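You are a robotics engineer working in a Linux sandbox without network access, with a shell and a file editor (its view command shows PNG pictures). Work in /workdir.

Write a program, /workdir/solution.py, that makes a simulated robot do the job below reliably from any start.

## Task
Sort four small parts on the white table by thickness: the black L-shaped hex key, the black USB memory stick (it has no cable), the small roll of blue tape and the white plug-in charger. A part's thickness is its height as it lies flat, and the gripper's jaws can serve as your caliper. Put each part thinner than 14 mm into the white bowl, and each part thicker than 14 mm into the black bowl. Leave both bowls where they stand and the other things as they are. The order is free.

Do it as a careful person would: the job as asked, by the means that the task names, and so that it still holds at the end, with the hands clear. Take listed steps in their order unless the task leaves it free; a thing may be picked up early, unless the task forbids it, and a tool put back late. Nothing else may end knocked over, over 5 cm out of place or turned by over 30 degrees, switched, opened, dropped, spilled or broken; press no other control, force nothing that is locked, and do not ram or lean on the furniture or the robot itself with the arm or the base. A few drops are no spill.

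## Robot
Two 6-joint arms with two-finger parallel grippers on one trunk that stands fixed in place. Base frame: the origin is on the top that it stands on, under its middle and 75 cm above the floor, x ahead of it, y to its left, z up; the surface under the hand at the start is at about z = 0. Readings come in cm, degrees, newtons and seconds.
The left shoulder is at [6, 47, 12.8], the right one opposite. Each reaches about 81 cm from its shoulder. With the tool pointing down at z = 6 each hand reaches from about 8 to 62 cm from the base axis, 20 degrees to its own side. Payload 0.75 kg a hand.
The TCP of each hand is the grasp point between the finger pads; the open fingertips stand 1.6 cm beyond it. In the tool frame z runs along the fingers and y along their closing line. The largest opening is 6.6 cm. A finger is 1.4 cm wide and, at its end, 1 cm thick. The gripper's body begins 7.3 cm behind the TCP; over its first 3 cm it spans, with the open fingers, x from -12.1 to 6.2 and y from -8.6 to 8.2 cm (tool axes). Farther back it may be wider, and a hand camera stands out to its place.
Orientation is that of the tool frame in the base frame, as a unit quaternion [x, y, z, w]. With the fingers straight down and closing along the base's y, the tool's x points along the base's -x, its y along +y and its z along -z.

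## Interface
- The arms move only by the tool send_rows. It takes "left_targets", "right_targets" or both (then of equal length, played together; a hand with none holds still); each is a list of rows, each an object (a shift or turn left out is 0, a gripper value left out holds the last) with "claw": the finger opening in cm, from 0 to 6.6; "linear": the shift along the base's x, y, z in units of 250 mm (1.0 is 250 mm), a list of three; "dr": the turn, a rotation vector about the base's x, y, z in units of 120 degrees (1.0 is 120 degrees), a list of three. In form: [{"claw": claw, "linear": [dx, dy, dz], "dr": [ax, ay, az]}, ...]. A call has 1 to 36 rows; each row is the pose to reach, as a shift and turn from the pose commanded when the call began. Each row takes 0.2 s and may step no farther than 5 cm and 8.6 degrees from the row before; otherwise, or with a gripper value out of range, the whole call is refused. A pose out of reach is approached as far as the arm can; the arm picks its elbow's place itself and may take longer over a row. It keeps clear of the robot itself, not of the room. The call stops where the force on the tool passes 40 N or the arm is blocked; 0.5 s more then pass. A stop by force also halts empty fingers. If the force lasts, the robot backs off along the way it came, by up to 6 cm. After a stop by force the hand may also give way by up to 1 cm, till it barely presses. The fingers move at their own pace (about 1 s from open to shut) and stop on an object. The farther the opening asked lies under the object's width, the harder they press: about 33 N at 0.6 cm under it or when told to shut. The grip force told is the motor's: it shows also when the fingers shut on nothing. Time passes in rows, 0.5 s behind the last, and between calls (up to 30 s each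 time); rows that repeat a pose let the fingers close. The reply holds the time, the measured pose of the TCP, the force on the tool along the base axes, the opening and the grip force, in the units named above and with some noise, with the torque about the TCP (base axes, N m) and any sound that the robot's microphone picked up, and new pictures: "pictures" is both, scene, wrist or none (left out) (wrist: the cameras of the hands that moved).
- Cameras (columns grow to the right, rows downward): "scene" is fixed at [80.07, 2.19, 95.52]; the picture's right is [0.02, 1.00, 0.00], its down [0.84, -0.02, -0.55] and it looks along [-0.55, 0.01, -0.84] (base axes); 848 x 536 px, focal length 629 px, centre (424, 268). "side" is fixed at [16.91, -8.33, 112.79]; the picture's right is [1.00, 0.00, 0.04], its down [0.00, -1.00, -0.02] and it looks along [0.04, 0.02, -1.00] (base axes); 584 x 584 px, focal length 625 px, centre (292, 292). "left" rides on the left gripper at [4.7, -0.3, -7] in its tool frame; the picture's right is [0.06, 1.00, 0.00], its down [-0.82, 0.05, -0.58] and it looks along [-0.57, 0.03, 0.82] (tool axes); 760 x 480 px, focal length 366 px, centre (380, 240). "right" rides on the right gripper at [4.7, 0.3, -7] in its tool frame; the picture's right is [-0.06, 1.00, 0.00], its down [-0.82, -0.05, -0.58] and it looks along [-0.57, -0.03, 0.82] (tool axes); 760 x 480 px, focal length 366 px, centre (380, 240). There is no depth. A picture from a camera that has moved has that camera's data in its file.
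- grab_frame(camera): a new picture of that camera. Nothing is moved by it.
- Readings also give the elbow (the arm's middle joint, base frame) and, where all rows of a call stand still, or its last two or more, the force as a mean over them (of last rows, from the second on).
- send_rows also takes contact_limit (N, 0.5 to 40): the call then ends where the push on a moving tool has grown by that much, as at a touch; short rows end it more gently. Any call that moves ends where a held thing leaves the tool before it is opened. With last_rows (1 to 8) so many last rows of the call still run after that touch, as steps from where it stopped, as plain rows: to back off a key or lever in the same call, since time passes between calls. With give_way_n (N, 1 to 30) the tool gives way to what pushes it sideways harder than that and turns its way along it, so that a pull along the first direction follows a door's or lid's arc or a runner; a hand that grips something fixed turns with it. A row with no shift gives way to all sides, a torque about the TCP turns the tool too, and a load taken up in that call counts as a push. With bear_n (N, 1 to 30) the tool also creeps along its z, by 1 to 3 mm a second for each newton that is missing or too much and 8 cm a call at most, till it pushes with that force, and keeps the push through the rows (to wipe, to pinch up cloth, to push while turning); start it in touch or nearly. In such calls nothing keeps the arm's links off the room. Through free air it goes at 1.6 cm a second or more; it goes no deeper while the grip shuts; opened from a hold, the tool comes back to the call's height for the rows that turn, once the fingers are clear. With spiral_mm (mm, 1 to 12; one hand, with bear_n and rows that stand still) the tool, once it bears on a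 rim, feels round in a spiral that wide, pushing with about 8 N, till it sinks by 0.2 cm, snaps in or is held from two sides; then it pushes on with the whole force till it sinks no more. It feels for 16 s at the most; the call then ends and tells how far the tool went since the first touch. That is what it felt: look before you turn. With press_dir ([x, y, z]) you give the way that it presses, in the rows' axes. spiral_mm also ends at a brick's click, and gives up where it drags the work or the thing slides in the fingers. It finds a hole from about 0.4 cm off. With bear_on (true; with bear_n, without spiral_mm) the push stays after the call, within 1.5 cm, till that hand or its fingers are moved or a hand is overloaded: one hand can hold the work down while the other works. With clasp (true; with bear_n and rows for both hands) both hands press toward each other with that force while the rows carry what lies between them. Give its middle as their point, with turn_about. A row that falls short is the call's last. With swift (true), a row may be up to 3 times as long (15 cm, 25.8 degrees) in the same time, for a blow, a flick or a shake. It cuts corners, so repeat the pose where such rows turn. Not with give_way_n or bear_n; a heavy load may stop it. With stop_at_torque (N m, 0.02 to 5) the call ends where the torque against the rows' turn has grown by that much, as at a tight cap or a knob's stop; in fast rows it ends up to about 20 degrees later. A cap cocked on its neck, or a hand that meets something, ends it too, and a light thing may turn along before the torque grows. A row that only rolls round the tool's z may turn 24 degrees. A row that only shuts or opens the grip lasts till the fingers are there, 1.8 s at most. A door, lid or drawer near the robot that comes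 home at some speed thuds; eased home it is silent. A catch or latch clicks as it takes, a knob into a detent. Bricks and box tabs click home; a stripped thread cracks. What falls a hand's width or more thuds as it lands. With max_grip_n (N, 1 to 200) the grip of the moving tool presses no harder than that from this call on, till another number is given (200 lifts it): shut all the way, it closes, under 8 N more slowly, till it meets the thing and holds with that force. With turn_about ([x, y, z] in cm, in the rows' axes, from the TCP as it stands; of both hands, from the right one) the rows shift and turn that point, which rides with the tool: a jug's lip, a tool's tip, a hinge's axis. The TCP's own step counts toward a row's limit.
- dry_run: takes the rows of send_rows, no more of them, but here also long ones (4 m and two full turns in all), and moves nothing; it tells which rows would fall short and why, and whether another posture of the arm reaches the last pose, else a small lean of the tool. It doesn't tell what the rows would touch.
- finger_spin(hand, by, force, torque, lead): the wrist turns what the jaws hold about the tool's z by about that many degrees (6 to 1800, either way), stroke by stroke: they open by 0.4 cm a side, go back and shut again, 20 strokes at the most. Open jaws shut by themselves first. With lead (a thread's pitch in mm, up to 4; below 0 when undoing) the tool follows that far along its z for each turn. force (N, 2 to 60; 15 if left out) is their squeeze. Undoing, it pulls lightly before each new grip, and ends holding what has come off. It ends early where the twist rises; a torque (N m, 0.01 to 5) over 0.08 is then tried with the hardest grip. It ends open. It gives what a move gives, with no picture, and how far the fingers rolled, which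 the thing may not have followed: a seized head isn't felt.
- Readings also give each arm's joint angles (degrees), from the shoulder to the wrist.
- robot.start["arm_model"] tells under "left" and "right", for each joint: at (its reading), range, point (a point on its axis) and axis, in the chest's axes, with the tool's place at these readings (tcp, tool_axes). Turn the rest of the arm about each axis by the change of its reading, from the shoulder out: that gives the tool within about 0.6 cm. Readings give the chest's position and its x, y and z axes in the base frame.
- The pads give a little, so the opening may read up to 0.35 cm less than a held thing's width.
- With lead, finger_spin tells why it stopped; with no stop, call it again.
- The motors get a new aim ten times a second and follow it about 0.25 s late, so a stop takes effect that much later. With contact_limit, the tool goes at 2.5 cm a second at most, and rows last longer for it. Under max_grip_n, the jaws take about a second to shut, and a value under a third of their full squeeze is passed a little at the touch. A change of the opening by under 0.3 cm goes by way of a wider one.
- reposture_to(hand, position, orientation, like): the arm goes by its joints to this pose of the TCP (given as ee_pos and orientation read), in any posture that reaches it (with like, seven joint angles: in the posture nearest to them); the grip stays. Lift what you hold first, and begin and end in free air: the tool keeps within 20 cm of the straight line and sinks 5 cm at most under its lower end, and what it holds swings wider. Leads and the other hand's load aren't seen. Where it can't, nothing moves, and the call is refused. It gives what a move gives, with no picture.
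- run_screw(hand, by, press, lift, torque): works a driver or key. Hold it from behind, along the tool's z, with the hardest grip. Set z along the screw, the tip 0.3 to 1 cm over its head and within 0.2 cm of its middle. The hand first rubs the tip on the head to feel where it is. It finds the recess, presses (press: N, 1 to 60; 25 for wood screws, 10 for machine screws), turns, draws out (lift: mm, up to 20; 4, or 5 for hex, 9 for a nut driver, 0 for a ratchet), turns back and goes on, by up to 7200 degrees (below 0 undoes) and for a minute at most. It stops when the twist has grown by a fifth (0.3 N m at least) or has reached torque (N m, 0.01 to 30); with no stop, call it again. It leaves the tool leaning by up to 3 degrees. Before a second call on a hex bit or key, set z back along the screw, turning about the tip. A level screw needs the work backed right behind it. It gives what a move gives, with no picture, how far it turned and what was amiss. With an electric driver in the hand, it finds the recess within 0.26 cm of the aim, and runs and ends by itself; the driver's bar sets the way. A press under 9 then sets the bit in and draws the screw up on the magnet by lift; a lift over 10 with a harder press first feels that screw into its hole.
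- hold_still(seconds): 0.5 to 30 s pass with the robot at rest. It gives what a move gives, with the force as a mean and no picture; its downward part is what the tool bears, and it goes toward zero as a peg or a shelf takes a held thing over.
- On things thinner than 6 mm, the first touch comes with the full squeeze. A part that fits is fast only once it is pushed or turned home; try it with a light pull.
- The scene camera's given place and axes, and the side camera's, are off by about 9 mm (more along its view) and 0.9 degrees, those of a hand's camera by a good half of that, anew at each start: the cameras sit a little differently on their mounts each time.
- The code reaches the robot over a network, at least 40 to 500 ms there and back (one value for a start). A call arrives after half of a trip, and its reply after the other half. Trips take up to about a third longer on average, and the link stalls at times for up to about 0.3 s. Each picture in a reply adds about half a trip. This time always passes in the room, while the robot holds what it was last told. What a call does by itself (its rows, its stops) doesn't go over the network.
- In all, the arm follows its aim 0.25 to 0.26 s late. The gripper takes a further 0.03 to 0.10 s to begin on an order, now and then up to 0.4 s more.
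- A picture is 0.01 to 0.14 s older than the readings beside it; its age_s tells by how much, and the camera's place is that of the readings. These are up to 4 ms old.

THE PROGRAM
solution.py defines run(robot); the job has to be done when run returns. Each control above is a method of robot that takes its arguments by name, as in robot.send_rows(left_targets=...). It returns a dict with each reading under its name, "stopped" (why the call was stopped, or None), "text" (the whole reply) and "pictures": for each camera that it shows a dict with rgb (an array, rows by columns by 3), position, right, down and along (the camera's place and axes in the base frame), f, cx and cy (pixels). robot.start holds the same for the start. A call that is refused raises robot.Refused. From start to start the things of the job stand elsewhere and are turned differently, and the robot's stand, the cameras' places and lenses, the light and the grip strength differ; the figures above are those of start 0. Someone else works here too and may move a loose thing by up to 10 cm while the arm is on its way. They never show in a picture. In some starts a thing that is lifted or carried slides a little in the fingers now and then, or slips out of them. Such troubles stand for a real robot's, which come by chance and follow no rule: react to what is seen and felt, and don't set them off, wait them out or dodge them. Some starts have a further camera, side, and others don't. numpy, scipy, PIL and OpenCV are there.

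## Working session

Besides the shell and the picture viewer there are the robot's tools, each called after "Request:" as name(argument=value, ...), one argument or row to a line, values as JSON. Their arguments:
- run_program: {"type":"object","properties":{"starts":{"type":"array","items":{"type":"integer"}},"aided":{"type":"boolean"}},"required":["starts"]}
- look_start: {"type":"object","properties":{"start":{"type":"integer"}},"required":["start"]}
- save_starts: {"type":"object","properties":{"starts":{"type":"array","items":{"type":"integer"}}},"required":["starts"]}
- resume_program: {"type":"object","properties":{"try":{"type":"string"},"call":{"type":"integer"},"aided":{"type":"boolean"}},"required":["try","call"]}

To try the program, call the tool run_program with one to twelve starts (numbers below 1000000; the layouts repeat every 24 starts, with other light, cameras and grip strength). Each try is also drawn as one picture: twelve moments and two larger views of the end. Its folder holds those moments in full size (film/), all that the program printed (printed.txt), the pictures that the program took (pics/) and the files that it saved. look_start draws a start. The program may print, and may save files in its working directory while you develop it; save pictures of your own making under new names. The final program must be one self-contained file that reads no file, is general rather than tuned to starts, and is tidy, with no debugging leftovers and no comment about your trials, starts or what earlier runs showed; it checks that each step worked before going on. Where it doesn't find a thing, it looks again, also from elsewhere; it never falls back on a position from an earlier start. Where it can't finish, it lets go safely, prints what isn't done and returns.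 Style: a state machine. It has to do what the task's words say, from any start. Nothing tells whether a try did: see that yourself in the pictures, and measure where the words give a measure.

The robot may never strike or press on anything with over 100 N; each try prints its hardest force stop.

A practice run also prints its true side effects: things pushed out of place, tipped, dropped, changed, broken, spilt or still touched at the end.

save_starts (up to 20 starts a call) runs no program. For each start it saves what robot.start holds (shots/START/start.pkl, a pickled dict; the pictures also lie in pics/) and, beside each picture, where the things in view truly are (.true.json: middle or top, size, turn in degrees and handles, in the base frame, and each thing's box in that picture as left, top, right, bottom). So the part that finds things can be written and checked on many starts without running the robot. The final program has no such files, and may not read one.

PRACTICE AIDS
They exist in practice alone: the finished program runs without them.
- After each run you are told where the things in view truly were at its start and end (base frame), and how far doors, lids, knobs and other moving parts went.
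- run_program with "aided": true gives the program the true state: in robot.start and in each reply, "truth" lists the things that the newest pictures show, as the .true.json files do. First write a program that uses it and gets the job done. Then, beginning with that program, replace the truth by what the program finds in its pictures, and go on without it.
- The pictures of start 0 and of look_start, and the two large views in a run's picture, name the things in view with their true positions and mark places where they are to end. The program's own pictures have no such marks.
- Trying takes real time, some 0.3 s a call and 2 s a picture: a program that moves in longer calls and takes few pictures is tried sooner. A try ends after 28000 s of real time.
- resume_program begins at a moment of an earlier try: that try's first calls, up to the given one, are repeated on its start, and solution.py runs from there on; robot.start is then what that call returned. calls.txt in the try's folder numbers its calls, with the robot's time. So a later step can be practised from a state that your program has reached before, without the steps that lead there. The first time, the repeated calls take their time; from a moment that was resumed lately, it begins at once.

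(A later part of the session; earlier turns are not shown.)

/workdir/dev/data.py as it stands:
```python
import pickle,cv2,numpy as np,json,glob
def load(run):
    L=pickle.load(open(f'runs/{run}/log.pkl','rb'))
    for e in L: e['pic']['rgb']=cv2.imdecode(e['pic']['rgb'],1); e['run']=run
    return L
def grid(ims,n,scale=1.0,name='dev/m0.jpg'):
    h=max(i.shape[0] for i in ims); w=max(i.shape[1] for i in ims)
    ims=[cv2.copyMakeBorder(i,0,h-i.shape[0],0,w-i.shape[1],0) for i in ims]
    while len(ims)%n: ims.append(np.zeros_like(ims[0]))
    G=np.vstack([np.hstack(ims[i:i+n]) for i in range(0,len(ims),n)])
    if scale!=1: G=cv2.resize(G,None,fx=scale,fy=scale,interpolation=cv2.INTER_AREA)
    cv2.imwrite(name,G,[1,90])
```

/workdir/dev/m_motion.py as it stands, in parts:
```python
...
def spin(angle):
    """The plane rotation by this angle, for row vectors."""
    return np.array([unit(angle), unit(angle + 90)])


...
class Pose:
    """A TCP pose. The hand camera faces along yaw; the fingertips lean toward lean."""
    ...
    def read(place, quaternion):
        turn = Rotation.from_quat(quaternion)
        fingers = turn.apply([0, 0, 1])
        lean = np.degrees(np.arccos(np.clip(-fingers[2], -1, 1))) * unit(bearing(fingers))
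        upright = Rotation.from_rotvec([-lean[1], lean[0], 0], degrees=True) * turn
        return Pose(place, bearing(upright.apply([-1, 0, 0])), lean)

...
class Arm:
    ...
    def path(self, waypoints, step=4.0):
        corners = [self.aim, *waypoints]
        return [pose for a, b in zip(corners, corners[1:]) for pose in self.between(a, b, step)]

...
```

```bash
cd /workdir/dev; sed -n 305,345p m_job.py; cat m_view.py m_find.py
```

```text
        arm, depth = grasp.arm, grasp.depth(sighting)
        poses = [grasp.pose(sighting, height) for height in (depth, depth + SHEER, 4, 6.5, 9)]
        stretch = max(arm.stretch(pose) for pose in poses[:3])
        if stretch > REACH + 1 or abs(arm.roll(poses[0])) > MAX_ROLL:
            return np.inf
        feet = np.array([(x, side * (grasp.gap / 2 + y), TIPS[2])
                         for x in (-0.9, 0, 0.9) for y in (0, 0.7, 1.4) for side in (-1, 1)])
        feet = poses[0].point(feet)
        feet = feet[np.linalg.norm(feet[:, :2] - sighting.place, axis=1) > 2.0 * (sighting.look.period == 0)]
        cluttered = 0 if grasp.drags else self.view.clutter(feet)
        return (self.crowding(poses + [arm.eased(poses[0].at_least(CRUISE))], grasp.gap) + 8 * cluttered
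                + 3 * self.blindness(poses[2], sighting.outline[::4]) + abs(arm.roll(poses[0])) / 120
                + 0.3 * max(0, arm.stretch(poses[3]) - REACH + 3))

    def ranked(self, grasps, sighting, bowl, failed):
        """Costs and grasps from best to worst; the room round one is weighed only once it could be the next."""
        def own_cost(grasp):
            repeated = sum(grasp.grip == other.grip and grasp.turn == other.turn for other in failed)
            return (grasp.grip.cost + abs(grasp.tilt[0]) / 12 + abs(grasp.tilt[1]) / 5 + 1.5 * repeated
                    + grasp.grip.width + PLAY - grasp.gap + self.arm_cost(grasp.arm, bowl)
                    + grasp.drags * (DRAG_COST - 2 * len(failed)))

        queue = sorted((own_cost(grasp), False, number) for number, grasp in enumerate(grasps))
        while queue and np.isfinite(queue[0][0]):
            cost, weighed, number = heapq.heappop(queue)
            if weighed:
                yield cost, grasps[number]
            else:
                heapq.heappush(queue, (cost + self.grasp_cost(grasps[number], sighting), True, number))

    def plan_grasp(self, part, bowl, failed):
        """The best grasp that the robot can reach or, where all are poor, a way to drag the part."""
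        sighting = self.known[part]
        look = sighting.look
        holds = [Grasp(arm, grip, turn, tilt, grip.width + play) for arm, grip, turn, tilt, play
                 in itertools.product(self.arms, look.grips, (90, -90), TILTS, (PLAY, 1.5))]
        holds = [grasp for grasp in holds if grasp.rise < 0.6 * look.height + 0.1]
        presses = [Grip(grip.point, 0, 0, grip.cost / 2) for grip in look.grips[::len(look.grips) // 7 + 1]]
        drags = [Grasp(arm, grip, turn, (lean, 0), PLAY) for arm, grip, turn, lean
                 in itertools.product(self.arms, presses, range(0, 360, 30), LEANS)]
        for _, grasp in heapq.merge(*(itertools.islice(self.ranked(grasps, sighting, bowl, failed), 25)


# --------------------------------------------------------------------------------------
# Pictures
# --------------------------------------------------------------------------------------

def sample(image, pixels, border=cv2.BORDER_REPLICATE):
    """The image's values at these pixels (column, row)."""
    where = np.clip(pixels, -9, 9999).astype(np.float32).reshape(-1, pixels.shape[-2], 2)
    values = cv2.remap(image, where, None, cv2.INTER_LINEAR, borderMode=border)
    return values.reshape(pixels.shape[:-1] + image.shape[2:])


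def finger_edge(side, gap):
    """The corners of one finger's outline as the hand camera sees it (tool frame)."""
    corners = np.array([[1.28, 1.42, -1.0], [0.77, 0.2, 1.62], [0.77, 0, 1.62],
                        [-0.21, 0, 1.62], [-1.19, 0.27, -1.0]])
    corners[:, 1] = side * (corners[:, 1] + gap / 2)
    return corners


class View:
    """A picture with its camera. A hand camera's view also knows where the fingers are."""

    def __init__(self, picture, body, hand=None, gap=MAX_GAP, mount=(0, 0, 0), bowls=()):
        self.body, self.bowls, self.hand, self.gap = body, list(bowls), hand, gap
        self.axes = np.array([picture["right"], picture["down"], picture["along"]], float)
        self.position = np.array(picture["position"], float)
        self.focal = picture["f"]
        self.centre = np.array([picture["cx"], picture["cy"]]) - 0.5
        rgb = cv2.GaussianBlur(np.asarray(picture["rgb"], np.float32), (0, 0), 0.8)
        self.free = np.ones(rgb.shape[:2], np.float32)
        self.enough = 0.35              # the share of an outline that has to be in view
        if hand is not None:
            self.position += hand.axes @ mount
            self.cover_fingers()
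        grey = rgb.mean(axis=2)
        low, high = np.percentile(grey[self.free > 0], [70, 90])
        table = np.median(rgb[(grey >= low) & (grey <= high) & (self.free > 0)], axis=0)
        red, green, blue = cv2.split(rgb / np.maximum(table, 1))
        low, high = np.minimum(np.minimum(red, green), blue), np.maximum(np.maximum(red, green), blue)
        warmth = (red - blue) / (red + blue + 0.1)
        neutral = high - low < 0.12
        # From close up, black shows highlights, the table shows shade, and a thin part is not blurred.
        gloss, shade, deep_shade, dark = (0.0, 0.6, 0.6, 0.68) if hand is None else (0.25, 0.45, 0.28, 0.57)
        self.channels = {"dark": -np.log(high + 0.05), "black": -np.log(np.maximum(high, gloss) + 0.05),
                         "white": np.log(low + 0.05),
                         "blue": np.clip(-warmth, 0, 0.4),
                         "cream": np.clip(cv2.GaussianBlur(warmth, (0, 0), 1.5), -0.02, 0.04)}
        masks = {"dark": neutral & (high < dark), "black": high < 0.5, "white": neutral & (low > 0.6),
                 "blue": warmth < -0.17, "cream": (high - low < 0.16) & (low > 0.6),
                 "table": neutral & (low > shade), "grey": neutral & (low > deep_shade)}
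        self.masks = {name: mask.astype(np.float32) for name, mask in masks.items()}

    def project(self, points):
        seen = (points - self.position) @ self.axes.T
        return self.centre + self.focal * seen[..., :2] / np.maximum(seen[..., 2:], 1e-3)

    def sees(self, pixels):
        return sample(self.free, pixels, cv2.BORDER_CONSTANT) > 0.99

    def hides(self, look, points, margin=0.0):
        """Which of a thing's points lie behind the body, grown by the margin, or for a part behind a bowl."""
        return (hidden(self.position, points, self.body, margin)
                | hidden(self.position, points, [] if look.is_bowl else self.bowls))

    def share(self, channel, points):
        """The share of these points, of those in view, that have the channel's colour."""
        pixels = self.project(points)
        seen = self.sees(pixels)
        return float(sample(self.masks[channel], pixels)[seen].sum() / max(seen.sum(), 1))

    def clutter(self, points):
        """The share of these points that show something other than the white table."""
        pixels = self.project(points)
        return float(np.mean(self.sees(pixels) & (sample(self.masks["table"], pixels) < 0.5)))

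    def cover_fingers(self):
        for side in (-1, 1):
            _, _, near, far, root = self.project(self.hand.point(finger_edge(side, self.gap)))
            outward = np.array([side, 0])
            corners = [near + 900 * outward + [0, 130], near - 5 * outward - [0, 5],
                       far - 5 * outward, far + 9 * (root - far) - 5 * outward, [380 + 2000 * side, 2000]]
            cv2.fillPoly(self.free, [np.round(corners).astype(np.int32)], 0)

    def cover(self, points):
        """Leaves out what lies behind these points, such as a thing in the fingers."""
        hull = cv2.convexHull(np.round(self.project(points)).astype(np.int32))
        cv2.fillPoly(self.free, [hull], 0)
        cv2.polylines(self.free, [hull], True, 0, 30)
        self.enough = 0.22

    def plan(self, image, corner, size, height, scale):
        """The image as seen from above on a level plane; rows run along y, columns along x."""
        camera = np.array([[self.focal, 0, self.centre[0]], [0, self.focal, self.centre[1]], [0, 0, 1]])
        plane = np.column_stack([[1 / scale, 0, 0], [0, 1 / scale, 0],
                                 np.r_[corner, height] - self.position])
        shape = tuple(int(n) for n in np.multiply(size, scale))
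        warped = cv2.warpPerspective(image, camera @ self.axes @ plane, shape,
                                     flags=cv2.INTER_LINEAR | cv2.WARP_INVERSE_MAP)
        a, b, c = self.axes[2] @ plane
        warped[a * np.arange(shape[0]) + b * np.arange(shape[1])[:, None] + c < 1] = 0
        return warped


def find_mount(views):
    """How far a hand camera sits off its given place (tool frame), from the fingers' outline."""
    def contrast(view, offsets, width):
        points, runs = [], []
        for side in (-1, 1):
            corners = finger_edge(side, view.gap)
            for first in (0, 2, 3):
                run = corners[first + 1] - corners[first]
                points += [corners[first] + share * run for share in np.linspace(0.05, 0.95, 9)]
                runs += [-side * run] * 9
        points = np.array(points) - offsets[:, None]
        pixels = view.project(view.hand.point(points))
        run = view.project(view.hand.point(points + 0.01 * np.array(runs))) - pixels
        out = width * run[..., ::-1] * [1, -1] / np.linalg.norm(run, axis=-1, keepdims=True)
        dark = view.channels["dark"]
        return np.tanh((sample(dark, pixels - out) - sample(dark, pixels + out)) / 0.7).mean(axis=1)

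    best = np.zeros(3)
    for span, count, width in ((1.8, 19, 6.0), (0.25, 9, 3.0), (0.08, 7, 1.5)):
        offsets = best + np.array(list(itertools.product(np.linspace(-span, span, count), repeat=3)))
        scores = np.mean([contrast(view, offsets, width) for view in views], axis=0)
        best = offsets[np.argmax(scores)]
    return best


# --------------------------------------------------------------------------------------
# The things of the job, and finding them by their outlines
# --------------------------------------------------------------------------------------

@dataclass
class Grip:
    """Where the jaws take a thing, in its own frame: they close along across, over width.

    With no width, the shut jaws only press on its top there.
    """
    point: tuple
    across: float
    width: float
    cost: float = 0.0


@dataclass
class Look:
    """How a thing looks when it lies one way, in its own frame.

    The outline runs round its top (upper) and its foot (lower); inward points to the side
    where the channel is higher, by at least step. core holds points of the thing's own colour.
    doubt is taken off the score of a way to lie that is rare.
    """
    channel: str
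    step: float
    upper: np.ndarray
    lower: np.ndarray
    inward: np.ndarray
    core: np.ndarray
    period: float
    grips: list = field(default_factory=list)
    doubt: float = 0.0

    @property
    def height(self):
        return float(self.upper[:, 2].max())

    @property
    def radius(self):
        return float(np.linalg.norm(self.upper[:, :2], axis=1).max())

    @property
    def is_bowl(self):
        return not self.grips


def level(points, z):
    return np.column_stack([points, np.full(len(points), z)])


def circle(radius, count=48):
    return radius * unit(np.arange(count) * 360 / count).T


def trace(chains):
    """Points along counter-clockwise chains of corners, with their inward normals."""
    points, inward = [], []
    for spacing, *corners in chains:
        for a, b in zip(corners, corners[1:]):
            run = np.subtract(b, a)
            count = max(1, round(np.linalg.norm(run) / spacing))
            points += [a + run * (i + 0.5) / count for i in range(count)]
            inward += [unit(bearing(run) + 90)] * count
    return np.array(points), np.array(inward)


def block_look(channel, step, length, width, foot, top, doubt=0.0):
    """A box. A slim one's ends count for more, as they tell it from a piece of the key's shaft."""
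    x, y, cut = length / 2, width / 2, 0.12 * width
    close = 0.3 if width > 1 else 0.08
    points, inward = trace([(0.3, (cut - x, -y), (x - cut, -y)), (close, (x, cut - y), (x, y - cut)),
                            (0.3, (x - cut, y), (cut - x, y)), (close, (-x, y - cut), (-x, cut - y))])
    grips = [Grip((off * (x - 1), 0), 90, width, 3 * abs(off)) for off in (0, -1, 1)]
    return Look(channel, step, level(points, top), level(points, foot), inward,
                level(points * 0.7, top), 180, grips, doubt)


def key_look(side):
    """The hex key, its long leg along x and its short leg toward side * y."""
    points, inward = trace([(0.5, (3.75, 0.27), (-4.75, 0.27), (-4.75, -0.27), (3.9, -0.27)),
                            (0.25, (3.9, -0.27), (4.5, -0.02), (4.75, 0.6), (4.75, 3.3), (4.2, 3.3),
                             (4.2, 0.75), (3.75, 0.27))])
    points, inward = points * [1, side], inward * [1, side]
    outline = level(points, 0.25)
    grips = [Grip((x, 0), 90, 0.55, 0.4 * abs(x - 1)) for x in (-3.5, -2, -0.5, 1, 2.5)]
    grips.append(Grip((4.48, 2.0 * side), 0, 0.55, 2.0))
    return Look("dark", 0.5, outline, outline, inward, level(points + 0.27 * inward, 0.25), 360, grips)


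def tape_look():
    """The roll of tape; it is taken by its wall, with one finger in the hole."""
    outer, inner = circle(3.05, 40), circle(2.0, 20)
    return Look("blue", 0.08, level(np.r_[outer, inner], 1.9), np.r_[level(outer, 0), level(inner, 1.9)],
                np.r_[circle(-1, 40), circle(1, 20)], level(circle(2.5, 24), 1.9), 0,
                [Grip(tuple(2.4 * unit(angle)), angle, 1.35) for angle in range(0, 360, 20)])


def standing_tape_look():
    """The roll of tape on its edge, its axis along y."""
    arc = 3.05 * unit(np.linspace(15, 165, 12)).T
    sides = [(x, side * 0.95, z) for side in (-1, 1) for x, z in arc]
    ends = [(side * 3.05, y, 0) for side in (-1, 1) for y in (-0.6, -0.2, 0.2, 0.6)]
    inward = [(0, -np.sign(y)) for _, y, _ in sides] + [(-np.sign(x), 0) for x, _, _ in ends]
    outline, middle = np.array(sides + ends), np.array([0, 0, 3.05])
    return Look("blue", 0.08, middle + outline, middle + outline * [1, 1, -1], np.array(inward),
                middle + outline[:12] * [0.95, 0, 0.95], 180, [Grip((0, 0), 90, 1.9)], 0.04)


def white_bowl_looks():
    """The white bowl shows by its bright thin rim, and as a disc creamier than the table."""
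    rim, disc = level(np.r_[circle(7.7), circle(7.0)], 6.7), level(circle(7.45), 6.7)
    core = level(circle(6, 24), 6.7)
    return [Look("white", 0.03, rim, rim, np.r_[circle(-1), circle(1)], core, 0),
            Look("cream", 0.007, disc, disc, circle(-1), core, 0)]


def black_bowl_look():
    return Look("black", 0.4, level(circle(8.5), 6.8), level(circle(5.5), 0.5), circle(-1),
                level(circle(6.8, 24), 6.8), 0)


LOOKS = {
    "hex key": [key_look(1), key_look(-1)],
    "USB stick": [block_look("dark", 0.5, 4.45, 1.8, 0.2, 0.7)],
    "tape": [tape_look()],
    "charger": [block_look("white", 0.09, 4.4, 3.5, 0.4, 2.2)],
    "white bowl": white_bowl_looks(),
    "black bowl": [black_bowl_look()],
}
TUMBLED_LOOKS = {                   # how a part may come to rest after a fall
    "USB stick": [block_look("dark", 0.5, 4.45, 0.9, 0.2, 1.6, 0.04)],
    "tape": [standing_tape_look()],
    "charger": [block_look("white", 0.09, 4.4, 2.3, 0.4, 3.3, 0.04),
                block_look("white", 0.09, 3.5, 2.3, 0.4, 4.2, 0.06)],
}


@dataclass
class Sighting:
    """A thing as found: score tells how well it fits, seen what share of its outline was in view."""
    look: Look
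    place: np.ndarray
    yaw: float
    score: float = 0.0
    seen: float = 1.0

    def point(self, own):
        return self.place + np.asarray(own) @ spin(self.yaw)

    @property
    def outline(self):
        return lay_out(self.look.upper, np.r_[self.place, self.yaw, 1])

    @property
    def rating(self):
        return self.score * min(1, self.seen / 0.7)

    @property
    def plain(self):
        """Whether this is beyond doubt."""
        return self.score > 0.74 if self.look.is_bowl else self.score > 0.8 and self.seen > 0.72


def lay_out(points, fits):
    """Own-frame points in the base frame, for one fit (x, y, yaw, size) or for each of many."""
    x, y, yaw, size = np.moveaxis(fits, -1, 0)[..., None]
    cos, sin = size * np.cos(np.radians(yaw)), size * np.sin(np.radians(yaw))
    return np.stack([x + cos * points[:, 0] - sin * points[:, 1],
                     y + sin * points[:, 0] + cos * points[:, 1], 0 * x + points[:, 2]], axis=-1)


def edge_contrast(view, look, fits, width, shift=0.0):
    """The contrast across each point of the outline, in steps, and which points are in view."""
    image, inward = view.channels[look.channel], level(look.inward, 0)

    def across(outline):
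        inner, outer = (view.project(lay_out(outline + (shift + w) * inward, fits))
                        for w in (width, -width))
        seen = view.sees(inner) & view.sees(outer)
        return np.where(seen, sample(image, inner) - sample(image, outer), 0), seen

    contrast, seen = across(look.upper)
    if look.lower is not look.upper:
        upper = lay_out(look.upper, fits)
        facing = np.sum((lay_out(look.upper + inward, fits) - upper) * (view.position - upper), axis=-1) < 0
        contrast = np.where(facing, np.maximum(contrast, across(look.lower)[0]), contrast)
    return contrast / look.step, seen


def colour_fit(view, look, fit):
    """The share of the thing's own colour in it, as far as it shows beside what may hide it."""
    core = lay_out(look.core, fit)
    core = core[~view.hides(look, core, margin=1.2)]
    return view.share(look.channel, core) if len(core) > 0.22 * len(look.core) else 0.0


def bare_share(view, look, fit, seen):
    """The share of white table round the outline, leaving out the bowls, the body and its shade."""
    shares, bare = [], "table" if look.channel == "dark" else "grey"
    for edge in (look.upper, look.lower):
        ring = lay_out(edge - level(look.inward, 0), fit)
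        clear = seen & ~view.hides(look, ring, margin=1.8)
        shares.append(view.share(bare, ring[clear if clear.mean() > 0.3 else seen | ~seen.any()]))
    return max(shares)


def propose(view, look, centre, reach, yaws, count):
    """Rough fits: where the edges in a plan view run as the outline does."""
    scale = 4.0 if look.is_bowl else 5.0 if view.hand is None else 7.0
    margin = int(np.ceil(look.radius * scale)) + 1
    corner, size = centre - reach - margin / scale, 2 * (reach + margin / scale) * np.ones(2)
    plan, free = (view.plan(image, corner, size, look.upper[:, 2].mean(), 2 * scale)
                  for image in (view.channels[look.channel], view.free))
    free = cv2.erode(free, np.ones((9, 9)))[::2, ::2] > 0.99
    along_y, along_x = np.gradient(cv2.GaussianBlur(plan, (0, 0), 1.6)[::2, ::2])
    slope = (along_x + 1j * along_y) * free
    shape = [fft.next_fast_len(n) for n in slope.shape]
    spectrum = fft.fft2(slope / np.hypot(np.abs(slope), 0.3 * look.step), shape)
    best, best_yaw = np.full(slope.shape, -1, np.float32), np.zeros(slope.shape)
    for yaw in yaws:
        kernel = np.zeros(shape, np.complex64)
        columns, rows = np.round(look.upper[:, :2] @ spin(yaw) * scale).astype(int).T
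        np.add.at(kernel, (-rows, -columns), look.inward @ spin(yaw) @ [1, -1j] / len(rows))
        match = fft.ifft2(spectrum * fft.fft2(kernel)).real[:len(slope), :slope.shape[1]]
        best_yaw[match > best] = yaw
        best = np.maximum(best, match)
    peaks = (best == ndimage.maximum_filter(best, int(1.6 * scale))) & (best > 0.1)
    rows, columns = np.array(np.nonzero(peaks[margin:-margin, margin:-margin])) + margin
    fits = np.column_stack([corner + np.column_stack([columns, rows]) / scale,
                            best_yaw[rows, columns], np.ones(len(rows))])
    ranked = (fit for fit in fits[np.argsort(-best[rows, columns])]
              if view.share(look.channel, lay_out(look.core, fit)) > 0.25 and colour_fit(view, look, fit) > 0.4)
    return list(itertools.islice(ranked, count))


def refine(view, look, fit):
    """Fits the outline closely and rates it by its edges, its colour and the bare table round it."""
    pixel = np.linalg.norm(np.r_[fit[:2], look.height] - view.position) / view.focal
    width = max(1.4 * pixel, 0.35 if look.is_bowl else 0.1)
    steps = (-2, -1, 0, 1, 2)
    grid = np.array(list(itertools.product(steps, steps, steps if look.period else [0],
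                                           [0] if view.hand is None else steps)))
    for step in (0.25, 0.12, 0.06, 0.03):
        fits = fit + grid * [step, step, np.degrees(step / look.radius), 0.08 * step]
        contrast, _ = edge_contrast(view, look, fits, max(step, width))
        fit = fits[np.argmax(np.tanh(contrast / 2.5).sum(axis=1))]
    slack = look.radius * (0.02 if view.hand is None or look.is_bowl else 0.05)
    tries = [edge_contrast(view, look, fit, width, shift) for shift in np.linspace(-slack, slack, 5)]
    found = np.clip(np.max([contrast for contrast, _ in tries], axis=0), 0, 1)
    outline = lay_out(look.upper, fit)
    exposed = distance(outline, view.body) > 0.8
    seen = tries[2][1] & exposed & ~view.hides(look, outline)
    score = found[seen].sum() / max(seen.sum(), view.enough * len(seen))
    score *= min(1, colour_fit(view, look, fit) / 0.75)
    if not look.is_bowl and look.channel != "blue":
        score *= min(1, bare_share(view, look, fit, seen) / 0.85) ** 2
    return Sighting(look, fit[:2], float(fit[2]), float(score) - look.doubt, seen.sum() / max(exposed.sum(), 1))


def search(view, looks, centre, reach, count=5):
    """Sightings of a thing within reach of centre (along x and y), the best first."""
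    sightings = []
    for look in looks:
        yaws = np.arange(0, look.period or 1, 30 / look.radius)
        fits = propose(view, look, np.asarray(centre, float), np.asarray(reach, float), yaws, count)
        sightings += [refine(view, look, fit) for fit in fits]
    return sorted(sightings, key=lambda sighting: -sighting.score - 0.5 * sighting.rating)


def track(view, last, reach):
    """The best fit that lies about as the last sighting did, even if little of it is in view."""
    yaws = last.yaw + np.arange(-12, 13, 4) * bool(last.look.period)
    fits = propose(view, last.look, last.place, np.full(2, reach), np.unique(yaws), 4)
    sightings = [refine(view, last.look, fit) for fit in fits + [np.r_[last.place, last.yaw, 1]]]
    return max(sightings, key=lambda sighting: sighting.score - 0.05 * apart(sighting.place, last.place))


def area_in_bowl(view, bowl, channel):
    """How much of this colour lies in the bowl (cm2), thin highlights left out."""
    inside = np.zeros_like(view.free)
    rim = view.project(level(bowl.place + circle(bowl.look.radius - 1.2), bowl.look.height))
    cv2.fillPoly(inside, [np.round(rim).astype(np.int32)], 1)
    inside *= view.free
    coloured, least = view.masks[channel], 11
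    if channel == "dark" and inside.any():
        coloured, least = view.channels["dark"] > np.median(view.channels["dark"][inside > 0]) + 0.36, 3
    found = (view.plan(coloured * inside, bowl.place - 9, (18, 18), 2.0, 10) > 0.5).astype(np.uint8)
    patch = cv2.getStructuringElement(cv2.MORPH_ELLIPSE, (least, least))
    return cv2.morphologyEx(found, cv2.MORPH_OPEN, patch).sum() / 100
```

```bash
cd /workdir/dev; cat wrap.py res.py show.py mv.py x_rim.py ed.py; ls /workdir; ls /workdir/runs 2>/dev/null | tail -20
```

```text
# ---- development wrapper (never part of the final file) ----
import pickle as _pk, time as _tm
def run(robot):
    LOG=[]; TR=[]; T={t['name']:t for t in robot.start.get('truth',[])}
    NM={'hex key':'hex key','USB stick':'usb stick','tape':'insulating tape','charger':'usb charger','white bowl':'cereal bowl','black bowl':'takeout bowl'}
    class R:
        start=robot.start; Refused=robot.Refused; n=0; t=0
        def __getattr__(s,k):
            f=getattr(robot,k)
            def g(**kw):
                r=f(**kw); R.n+=1; R.t=r.get('time_s',R.t)
                for t in r.get('truth') or []: T[t['name']]=t
                if k=='dry_run' and 'fall short' in r['text']: TR.append('      #dry: '+r['text'][:160])
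                if k=='send_rows':
                    h=S.cell.arm.name
                    TR.append('      #%d t%.0f %s %s g%.2f F%s %s'%(R.n,R.t,h[0],np.round(r[h+'_ee_pos'],2).tolist(),r[h+'_finger_gap'],np.round(r[h+'_force']).tolist(),r['stopped'] or ''))
                    if 'sound' in r['text'] or 'thud' in r['text']: TR.append('    SOUND '+[l for l in r['text'].split('\n') if 'sound' in l or 'thud' in l][0][:200])
                return r
            return g
    if DROP_SIDE: R.start=dict(robot.start,pictures={k:v for k,v in robot.start['pictures'].items() if k!='side'})
    S=Sorter(R()); c=S.cell
    pic=c.picture
    def picture(cam):
        p=pic(cam); a=c.arm
        LOG.append(dict(i=len(LOG),tag=cur[0],part=S.part,cam=cam,pic=dict(p,rgb=cv2.imencode('.jpg',p['rgb'],[1,97,cv2.IMWRITE_JPEG_SAMPLING_FACTOR,cv2.IMWRITE_JPEG_SAMPLING_FACTOR_444])[1]),truth=dict(T),pose=(a.reply[a.name+'_ee_pos'],a.reply[a.name+'_orientation']),gap=a.gap,mount=a.mount,load=c.load,found=[]))
        return p
    c.picture=picture; cur=['']
    se=search
    def search2(view,looks,*a,**k):
        name=next(n for n in LOOKS if LOOKS[n][0] is looks[0])
        f=se(view,looks,*a,**k); t=T.get(NM[name])
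        tp=np.array(t['centre'][:2])+np.array({'hex key':[0,-1.5],'USB stick':[-.65,0],'charger':[-.75,0]}.get(name,[0,0]))@spin(t['yaw']) if t else np.zeros(2)
        TR.append('    p%d %s %s: '%(len(LOG)-1,'wrist' if view.hand else 'fixed',name)+' '.join('[L%d %.2f s%.2f e%s]'%([l is x.look for l in looks].index(True),x.score,x.seen,np.round(x.place-tp,1).tolist()) for x in f[:2]))
        if view.hand and f: LOG[-1]['found'].append((name,f[0].outline,f[0].score))
        return f
    globals()['search']=search2
    tk=track
    def track2(view,last,reach):
        x=tk(view,last,reach)
        TR.append('    p%d track %s: [%.2f s%.2f d%s]'%(len(LOG)-1,last.look.channel+('B' if last.look.is_bowl else ''),x.score,x.seen,np.round(x.place-last.place,1).tolist()))
        if not last.look.is_bowl: LOG[-1]['found'].append(('t',x.outline,x.score))
        return x
    globals()['track']=track2
    sb=area_in_bowl
    def sb2(view,bowl,part):
        x=sb(view,bowl,part); TR.append('    p%d inbowl %s %.1f'%(len(LOG)-1,part,x)); return x
    globals()['area_in_bowl']=sb2
    for st in State:
        n=st.name.lower()
        if hasattr(S,n):
            def w(f=getattr(S,n),n=n):
                cur[0]=n; TR.append('%s %s #%d t%.0f'%(n.upper(),S.part,R.n,R.t))
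                try: r=f()
                except Setback as e: TR.append('  SETBACK %s'%e); raise
                if n=='approach': g=S.grasp; TR.append('    grasp %s pt%s roll%.0f tilt%s gap%.1f cost%.1f'%(g.arm.name,np.round(g.grip.point,1).tolist(),g.arm.roll(g.arm.aim),g.tilt,g.gap,c.grasp_cost(g,S.sighting)))
                return r
            setattr(S,n,w)
    t0=_tm.process_time()
    try: S.run()
    finally:
        _pk.dump(LOG,open('log.pkl','wb')); open('trace.txt','w').write('\n'.join(TR)+'\n')
        print('cpu %.0f pics %d'%(_tm.process_time()-t0,len(LOG)))
import sys,glob,re,pickle,numpy as np
for d in sorted(glob.glob('runs/%s_start*'%sys.argv[1]),key=lambda s:int(s.split('start')[1])):
    L=[l.strip() for l in open(d+'/printed.txt')]
    th=[re.search(r'(\d+) mm thick',l).group(1) for l in L if 'mm thick' in l]
    rest=[l.replace('; the commanded pose is now the measured one','').replace('a move ended early: ','').replace('(the readings are from after the stop)','')[:110] for l in L if 'mm thick' not in l and l!='all four parts are sorted']
    print(d[5:],'/'.join(th),'OK' if 'all four parts are sorted' in L else 'FAIL',' | '.join(rest))
from lib import *
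L=load(sys.argv[1]); ims=[]
for i in map(int,sys.argv[2].split(',')):
    e=L[i]; im=e['pic']['rgb'][...,::-1].copy()
    if e['cam'] in('left','right'):
        v=View(e['pic'],BODY,Pose.read(*e['pose']),e['gap'],e['mount'])
        for n,o,sc in e['found']:
            P=v.project(o)
            for q in P: cv2.circle(im,tuple(np.round(np.clip(q,-99,999)).astype(int).tolist()),2,(0,0,255),-1)
    cv2.putText(im,'%d %s %s '%(i,e['tag'],e['part'])+' '.join('%.2f'%f[2] for f in e['found']),(5,22),0,.8,(0,200,0),2); ims.append(im)
n=min(3,len(ims)); grid(ims,n,{1:1,2:.8,3:.6}[n])
from lib import *
for run in sys.argv[1:]:
    L=load(run); last={}
    for e in L:
        for n in ('hex key','usb stick','insulating tape','usb charger','cereal bowl','takeout bowl','marker pen'):
            t=e['truth'].get(n)
            if not t: continue
            c=np.array(t['centre'])
            if n in last and np.linalg.norm(c-last[n][0])>(0.7 if 'bowl' in n or 'marker' in n else 2.5) and c[2]<(4 if 'bowl' in n else 1.25) and last[n][0][2]<4: print(run,'p%d'%e['i'],e['tag'],e['part'],':',n,last[n][0][:2],'%.0f'%last[n][1],'->',c[:2],'%.0f'%t['yaw'])
            last[n]=(c,t['yaw'])

# rim harness: each part is first laid under the rim of its bowl, then sorted as usual
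import random as _rd
_seize=Sorter.seize
def _seize2(self):
    r=_seize(self)
    n=self.__dict__.setdefault('drops',Counter()); n[self.part]+=1
    if n[self.part]==1 and self.part in RIM:
        a=self.arm; cell=self.cell; rnd=_rd.Random(int(1000*a.pose.place[0]))
        name=self.bowl; cell.find(name,name); c=cell.known[name].place
        for _k in range(400):
            ang=rnd.uniform(0,360); rad=RIM[self.part][0]+_k*.012+(BOWLS[name].rim-7.5)
            spot=c+rad*unit(ang)
            if min(apart(spot,s.place)-s.look.radius for k,s in cell.known.items() if k not in (name,self.part))<6: continue
            if abs(wrap(ang-bearing(np.array([10,-10])-c)))>110: continue
            yaw=ang+rnd.choice((180,0,90,-90,90,-90,135,-135))
            p=Pose(np.zeros(3),yaw,-33*unit(ang))
            L=p.point(cell.load); mid=(L.min(0)+L.max(0))/2
            p=p.shifted(np.r_[spot-mid[:2],0.9-L[:,2].min()])
            pts=np.r_[hand_points(a.gap+1.2),cell.load]
            ps=[p.backed(h) for h in (0,2,4,7,10)]
            real=[Post(b.centre,b.foot-1.5,b.top,b.height) for b in cell.bowls]
            if clearance(ps,pts,real).min()<0.7 or cell.room(ps,a.gap+1.2).min()<3 or abs(a.roll(p))>140 or a.stretch(p)>REACH: continue
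            if a.can_reach(cell.route(a,ps[-1])+[p],a.gap): break
        else:
            print('harness skips',self.part); return r
        try:
            cell.travel(ps[-1]); a.move(ps[1],step=1.5); a.nudge(p); a.set_gap(a.gap+1.2); a.move(ps[-1],step=1.5); a.move(a.eased(ps[-1].at_least(CRUISE)))
        except Setback as e: print('harness',e)
        print('harness put',self.part,'at',np.round(spot,1),'r %.1f'%rad)
        raise Setback('dropped by the harness')
    return r
Sorter.seize=_seize2
RIM={'charger':(7,9),'USB stick':(5.5,8),'hex key':(5.5,8.5)}; MAX_ATTEMPTS=5
_places=Cell.places_to_search
Cell.places_to_search=lambda self,name: (p for p in _places(self,name) if p[1]==CRUISE) if name in self.known else ()
def sub(f,a,b,n=1):
    f='/workdir/dev/'+f; s=open(f).read(); assert s.count(a)==n,(f,a,s.count(a)); open(f,'w').write(s.replace(a,b))
dev
pics
runs
shots
solution.py
start0
027_start118
027_start120
027_start121
027_start122
028_start118
028_start120
028_start121
028_start122
029_start120
029_start122
029_start123
029_start124
029_start125
029_start126
030_start120
030_start122
030_start123
030_start127
030_start128
030_start129
```

```bash
cd /workdir; cat runs/030_start129/printed.txt | tail -30; grep -v '^      #' runs/030_start129/trace.txt | tail -80; cat dev/lib.py; cat /tmp/t6.py
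```

```text
seize: dropped by the harness
the charger does not show in the black bowl
tape: 18 mm thick, for the black bowl
USB stick: 8 mm thick, for the white bowl
harness put USB stick at [ 37.9 -24.5] r 8.4
seize: dropped by the harness
the USB stick does not show in the white bowl
hex key: 5 mm thick, for the white bowl
harness put hex key at [ 29.1 -11.4] r 9.0
seize: dropped by the harness
the hex key does not show in the white bowl
carry: the white bowl was not found
cpu 46 pics 64
Traceback (most recent call last):
  File "solution.py", line 1487, in run
    try: S.run()
         ~~~~~^^
  File "solution.py", line 1180, in run
    state = getattr(self, state.name.lower())()
  File "solution.py", line 1481, in w
    try: r=f()
           ~^^
  File "solution.py", line 1328, in carry
    if apart(self.arm.shoulder, self.cell.known[self.bowl].place) > FARTHEST + 3:
                                ~~~~~~~~~~~~~~~^^^^^^^^^^^
KeyError: 'white bowl'
  SETBACK dropped by the harness
RECOVER USB stick #222 t333
CONFIRM USB stick #225 t338
    p29 wrist white bowl: [L1 0.87 s0.79 e[0.2, 1.4]] [L1 0.87 s0.79 e[0.2, 1.4]]
    p29 inbowl dark 0.0
CHOOSE USB stick #229 t345
FIND USB stick #229 t345
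    p30 wrist USB stick: [L0 1.00 s0.67 e[1.1, 0.9]] [L1 0.83 s0.52 e[0.1, 0.3]]
    p31 wrist USB stick: [L0 1.00 s1.00 e[0.4, 1.0]] [L1 0.74 s1.00 e[-0.3, 0.8]]
    p31 wrist white bowl: [L0 0.94 s0.50 e[1.1, 1.8]] [L1 0.90 s0.50 e[0.6, 1.0]]
APPROACH USB stick #235 t351
    p32 track dark: [1.00 s1.00 d[-0.4, -0.2]]
    p33 track dark: [0.99 s1.00 d[-0.2, -0.2]]
    grasp right pt[0.0, 0.0] roll57 tilt(0, 0) gap4.1 cost0.5
STRADDLE USB stick #240 t359
SEIZE USB stick #254 t377
CARRY USB stick #256 t380
    p34 wrist white bowl: [L1 0.97 s0.60 e[0.1, 1.1]] [L0 0.88 s0.60 e[0.2, 1.1]]
RELEASE USB stick #260 t385
CONFIRM USB stick #266 t396
    p35 wrist white bowl: [L1 0.99 s0.79 e[-0.0, 1.1]] [L0 0.88 s0.78 e[0.2, 1.0]]
    p35 inbowl dark 7.4
CHOOSE USB stick #269 t397
FIND hex key #269 t397
    p36 wrist hex key: [L0 0.99 s1.00 e[0.3, 0.9]] [L1 0.57 s1.00 e[-1.6, -5.0]]
    p36 wrist white bowl: [L1 0.90 s0.69 e[3.3, 2.9]] [L0 0.61 s0.68 e[4.6, 3.8]]
APPROACH hex key #272 t401
    p37 track dark: [1.00 s1.00 d[-0.2, -0.1]]
    p38 track dark: [1.00 s1.00 d[-0.1, -0.1]]
    grasp right pt[1, 0] roll-12 tilt(0, 0) gap2.8 cost0.1
STRADDLE hex key #277 t408
SEIZE hex key #290 t425
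    p39 wrist white bowl: [L1 1.00 s0.25 e[0.2, 1.4]] [L0 0.90 s0.23 e[0.1, 1.1]]
  SETBACK dropped by the harness
RECOVER hex key #304 t448
CONFIRM hex key #307 t452
    p40 wrist white bowl: [L1 0.97 s0.83 e[0.0, 1.1]] [L0 0.90 s0.81 e[0.2, 1.1]]
    p40 inbowl dark 7.5
CHOOSE hex key #310 t457
FIND hex key #310 t457
    p41 wrist hex key: [L1 0.75 s0.57 e[4.4, 2.6]] [L0 0.67 s0.64 e[4.5, 5.0]]
    p42 wrist hex key: [L1 0.92 s0.67 e[-0.0, 1.9]] [L0 0.89 s0.94 e[0.0, 1.5]]
    p44 fixed hex key: [L0 0.86 s1.00 e[-17.9, 50.3]] [L1 0.57 s1.00 e[-18.3, 49.8]]
    p44 fixed hex key: [L0 0.59 s1.00 e[-15.9, -27.7]] [L0 0.49 s1.00 e[-12.9, -34.9]]
    p45 wrist hex key: 
    p46 wrist hex key: [L1 0.54 s1.00 e[-17.0, -26.4]] [L0 0.45 s1.00 e[-17.3, -26.1]]
    p47 wrist hex key: [L1 0.22 s1.00 e[-18.8, -30.9]] [L1 0.19 s1.00 e[-16.1, -27.3]]
    p48 wrist hex key: 
    p49 wrist hex key: [L0 0.78 s0.51 e[-0.1, 3.2]] [L0 0.59 s0.60 e[-0.1, 4.6]]
    p50 wrist hex key: [L0 0.93 s1.00 e[-0.2, 1.3]] [L1 0.78 s0.72 e[4.4, -3.1]]
    p50 wrist white bowl: [L0 0.92 s0.74 e[0.2, 0.9]] [L1 0.89 s0.75 e[-0.5, 0.6]]
    p50 wrist black bowl: [L0 0.78 s0.90 e[2.1, 3.3]] [L0 0.74 s1.00 e[2.0, 2.5]]
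APPROACH hex key #339 t504
    p51 track dark: [0.97 s1.00 d[-0.9, 0.2]]
    p52 track dark: [0.91 s0.94 d[-0.3, -0.5]]
    p52 wrist hex key: [L0 0.91 s0.94 e[-1.3, 0.9]] [L1 0.83 s0.67 e[2.9, -3.8]]
    grasp right pt[2.5, 0.0] roll-28 tilt(35, 0) gap2.3 cost0.2
DRAG hex key #344 t515
CHOOSE hex key #360 t542
FIND hex key #360 t542
    p53 wrist hex key: [L0 1.00 s1.00 e[-0.3, 1.5]] [L1 0.55 s1.00 e[4.0, -3.1]]
    p53 wrist white bowl: [L1 0.84 s0.31 e[-0.4, 0.2]] [L0 0.80 s0.28 e[0.5, 0.5]]
APPROACH hex key #363 t545
    p54 track dark: [1.00 s1.00 d[-0.2, -0.3]]
    p55 track dark: [1.00 s1.00 d[-0.1, -0.3]]
    grasp right pt[1, 0] roll27 tilt(0, 0) gap2.8 cost0.2
STRADDLE hex key #368 t552
SEIZE hex key #381 t569
CARRY hex key #383 t573
    p56 wrist white bowl: [L1 0.63 s0.27 e[-2.1, -0.5]] [L0 0.40 s0.32 e[10.1, -7.1]]
    p57 wrist white bowl: [L1 0.66 s0.23 e[1.4, 15.7]]
    p59 fixed white bowl: [L1 0.95 s1.00 e[-0.5, -1.5]] [L0 0.91 s1.00 e[-0.3, -1.5]]
    p59 fixed white bowl: [L0 0.55 s1.00 e[-1.9, -1.0]] [L0 0.48 s1.00 e[2.5, -0.4]]
    p60 wrist white bowl: 
    p61 wrist white bowl: [L1 0.76 s0.17 e[38.0, -27.2]] [L0 0.52 s0.39 e[23.8, -27.4]]
    p62 wrist white bowl: [L0 0.61 s0.58 e[41.6, -30.9]] [L0 0.56 s0.72 e[41.1, -17.4]]
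    p63 wrist white bowl: [L0 0.39 s0.27 e[9.9, -6.9]]
  SETBACK the white bowl was not found
RECOVER hex key #404 t597
CARRY hex key #406 t600
import sys,os; sys.path.insert(0,'/workdir/dev')
from data import *
for _n in ('head','motion','view','find','job'):
    if os.path.exists(f'/workdir/dev/m_{_n}.py'): exec(compile(open(f'/workdir/dev/m_{_n}.py').read(),f'm_{_n}.py','exec'))
BODY=robot_body([np.array([6,47,12.8]),np.array([6,-47,12.8])])
def views(run):
    L=load(run); mount={}
    for h in('left','right'):
        E=[e for e in L if e['cam']==h and e['gap']>6.4][:2]
        if E: mount[h]=find_mount([View(e['pic'],BODY,Pose.read(*e['pose']),e['gap']) for e in E])
    for e in L:
        if e['cam'] in('left','right'): yield e,View(e['pic'],BODY,Pose.read(*e['pose']),e['gap'],mount[e['cam']])
        else: yield e,View(e['pic'],BODY)
_search=search
def search(view,name,*a,**k): return _search(view,LOOKS[name] if isinstance(name,str) else name,*a,**k)
import sys; sys.path.insert(0,'dev')
from lib import *
L=load(sys.argv[1]); ims=[]
for i in map(int,sys.argv[2].split(',')):
    e=L[i]; P=Pose.read(*e['pose']); v=View(e['pic'],BODY,P,e['gap'],e['mount'])
    if e['load'] is not None: v.cover(P.point(e['load']))
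    im=e['pic']['rgb'][...,::-1].copy(); im[v.free==0]=im[v.free==0]//2+np.uint8([0,0,90])
    for n,o,sc in e['found']:
        for q in v.project(o): cv2.circle(im,tuple(np.round(np.clip(q,-99,999)).astype(int).tolist()),2,(0,0,255),-1)
    cv2.putText(im,'%d %s %s '%(i,e['tag'],e['part'])+' '.join('%.2f'%f[2] for f in e['found']),(5,22),0,.8,(0,200,0),2); ims.append(im)
grid(ims,min(3,len(ims)),.6)
```

```bash
cd /workdir; OMP_NUM_THREADS=1 python3 /tmp/t6.py 030_start129 39,56,57,60,61,63; cat dev/data.py
```

```text
import pickle,cv2,numpy as np,json,glob
def load(run):
    L=pickle.load(open(f'runs/{run}/log.pkl','rb'))
    for e in L: e['pic']['rgb']=cv2.imdecode(e['pic']['rgb'],1); e['run']=run
    return L
def grid(ims,n,scale=1.0,name='dev/m0.jpg'):
    h=max(i.shape[0] for i in ims); w=max(i.shape[1] for i in ims)
    ims=[cv2.copyMakeBorder(i,0,h-i.shape[0],0,w-i.shape[1],0) for i in ims]
    while len(ims)%n: ims.append(np.zeros_like(ims[0]))
    G=np.vstack([np.hstack(ims[i:i+n]) for i in range(0,len(ims),n)])
    if scale!=1: G=cv2.resize(G,None,fx=scale,fy=scale,interpolation=cv2.INTER_AREA)
    cv2.imwrite(name,G,[1,90])
```

View /workdir/dev/m0.jpg

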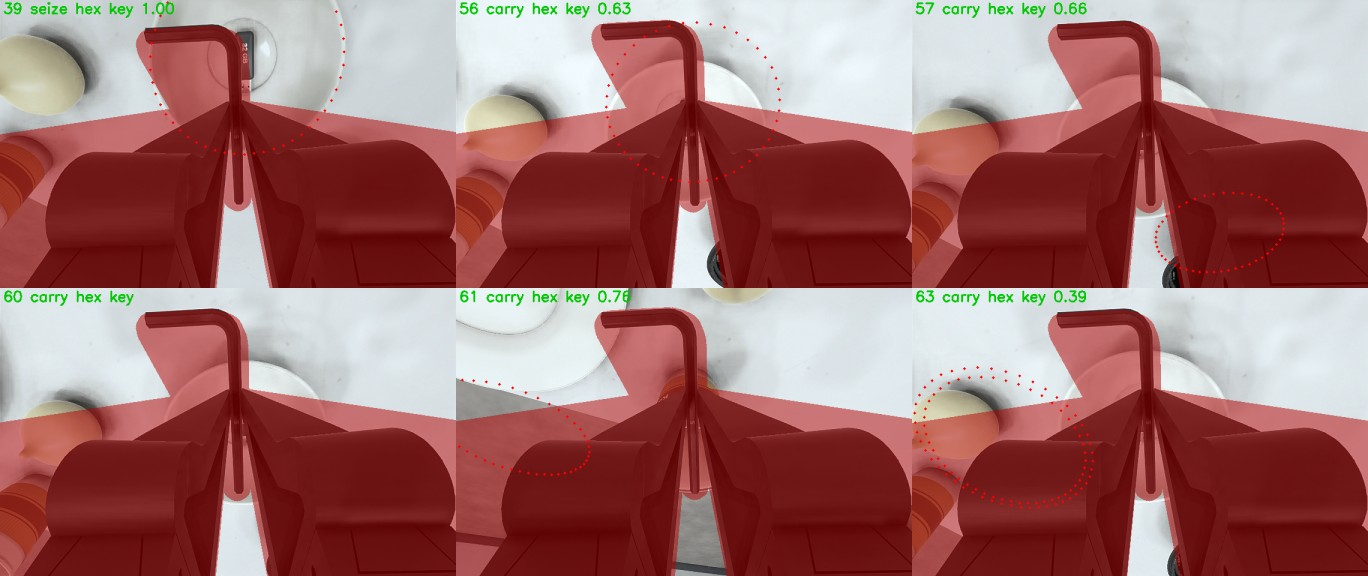

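```bash
cd /workdir; cat > /tmp/t7.py <<'E'
import sys; sys.path.insert(0,'dev')
from lib import *
L=load('030_start129')
for i in (34,39,56,57,60,61,63):
    e=L[i]; P=Pose.read(*e['pose']); b=np.array(e['truth']['cereal bowl']['centre'][:2])
    print(i,e['cam'],P.place.round(1),'yaw %.0f'%P.yaw,P.lean.round(1),'bowl',b,'rel',((b-P.place[:2])@spin(-P.yaw)).round(1))
print({k:np.round(v['centre'],1).tolist() for k,v in L[56]['truth'].items()})
E
OMP_NUM_THREADS=1 python3 /tmp/t7.py; grep -n -A25 'CARRY hex key #383' runs/030_start129/trace.txt
```

```text
34 right [ 35.4 -13.6  16.2] yaw 49 [-0.   0.4] bowl [ 37.8 -11.8] rel [ 3.  -0.6]
39 right [ 38.2 -11.9  16.2] yaw 47 [0.1 0.4] bowl [ 37.8 -11.8] rel [-0.2  0.4]
56 right [ 33.2 -15.6  16.3] yaw 50 [-1.1 -1.8] bowl [ 37.8 -11.8] rel [ 5.8 -1.1]
57 right [ 32.6 -15.9  15.3] yaw 50 [-2.1 -2.8] bowl [ 37.8 -11.8] rel [ 6.5 -1.3]
60 right [ 33.7 -16.8  15.4] yaw 48 [-2.2 -2.5] bowl [ 37.8 -11.8] rel [6.5 0.3]
61 right [ 58.8 -25.5  15.8] yaw 23 [11.9  4.4] bowl [ 37.8 -11.8] rel [-14.   20.7]
63 right [ 33.5 -15.4  15. ] yaw 49 [-2.1 -2.7] bowl [ 37.8 -11.8] rel [ 5.6 -0.9]
{'usb stick': [37.9, -11.3, 1.3], 'cereal bowl': [37.8, -11.8, 3.4], 'usb charger': [42.5, 10.2, 1.6], 'takeout bowl': [41.6, 10.0, 3.5], 'insulating tape': [42.1, 11.2, 3.8], 'hex key': [35.0, -16.6, 15.0], 'marker pen': [32.0, -42.5, 0.9], 'onion': [53.0, -24.5, 3.9], 'dinner plate': [60.0, -44.5, 1.3], 'paper cup': [67.0, -22.5, 5.6], 'banana': [44.5, 24.2, 1.6], 'chilli': [40.9, 32.8, 0.9], 'raisin bagel': [41.0, 44.3, 1.9], 'potato': [29.9, 55.9, 2.6]}
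433:CARRY hex key #383 t573
434-      #385 t575 r [22.39, -12.98, 14.88] g0.48 F[1.0, 2.0, -8.0] 
435-      #386 t577 r [33.21, -15.56, 16.31] g0.48 F[-8.0, -10.0, -4.0] 
436-    p56 wrist white bowl: [L1 0.63 s0.27 e[-2.1, -0.5]] [L0 0.40 s0.32 e[10.1, -7.1]]
437-      #389 t580 r [32.63, -15.93, 15.28] g0.48 F[11.0, 12.0, 3.0] 
438-    p57 wrist white bowl: [L1 0.66 s0.23 e[1.4, 15.7]]
439-    p59 fixed white bowl: [L1 0.95 s1.00 e[-0.5, -1.5]] [L0 0.91 s1.00 e[-0.3, -1.5]]
440-    p59 fixed white bowl: [L0 0.55 s1.00 e[-1.9, -1.0]] [L0 0.48 s1.00 e[2.5, -0.4]]
441-      #394 t583 r [33.67, -16.81, 15.36] g0.48 F[-4.0, -3.0, -6.0] 
442-    p60 wrist white bowl: 
443-      #397 t588 r [58.78, -25.46, 15.84] g0.48 F[-22.0, -8.0, -6.0] 
444-    p61 wrist white bowl: [L1 0.76 s0.17 e[38.0, -27.2]] [L0 0.52 s0.39 e[23.8, -27.4]]
445-      #400 t591 r [70.82, -40.1, 15.75] g0.48 F[-23.0, -1.0, -3.0] 
446-    p62 wrist white bowl: [L0 0.61 s0.58 e[41.6, -30.9]] [L0 0.56 s0.72 e[41.1, -17.4]]
447-      #403 t597 r [33.52, -15.45, 14.97] g0.48 F[12.0, 13.0, -0.0] 
448-    p63 wrist white bowl: [L0 0.39 s0.27 e[9.9, -6.9]]
449-  SETBACK the white bowl was not found
450-RECOVER hex key #404 t597
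451-      #405 t599 r [33.49, -15.47, 14.99] g0.48 F[11.0, 12.0, -0.0] 
452-      #406 t600 r [33.47, -15.48, 15.0] g0.48 F[10.0, 11.0, -1.0] 
453-CARRY hex key #406 t600
```

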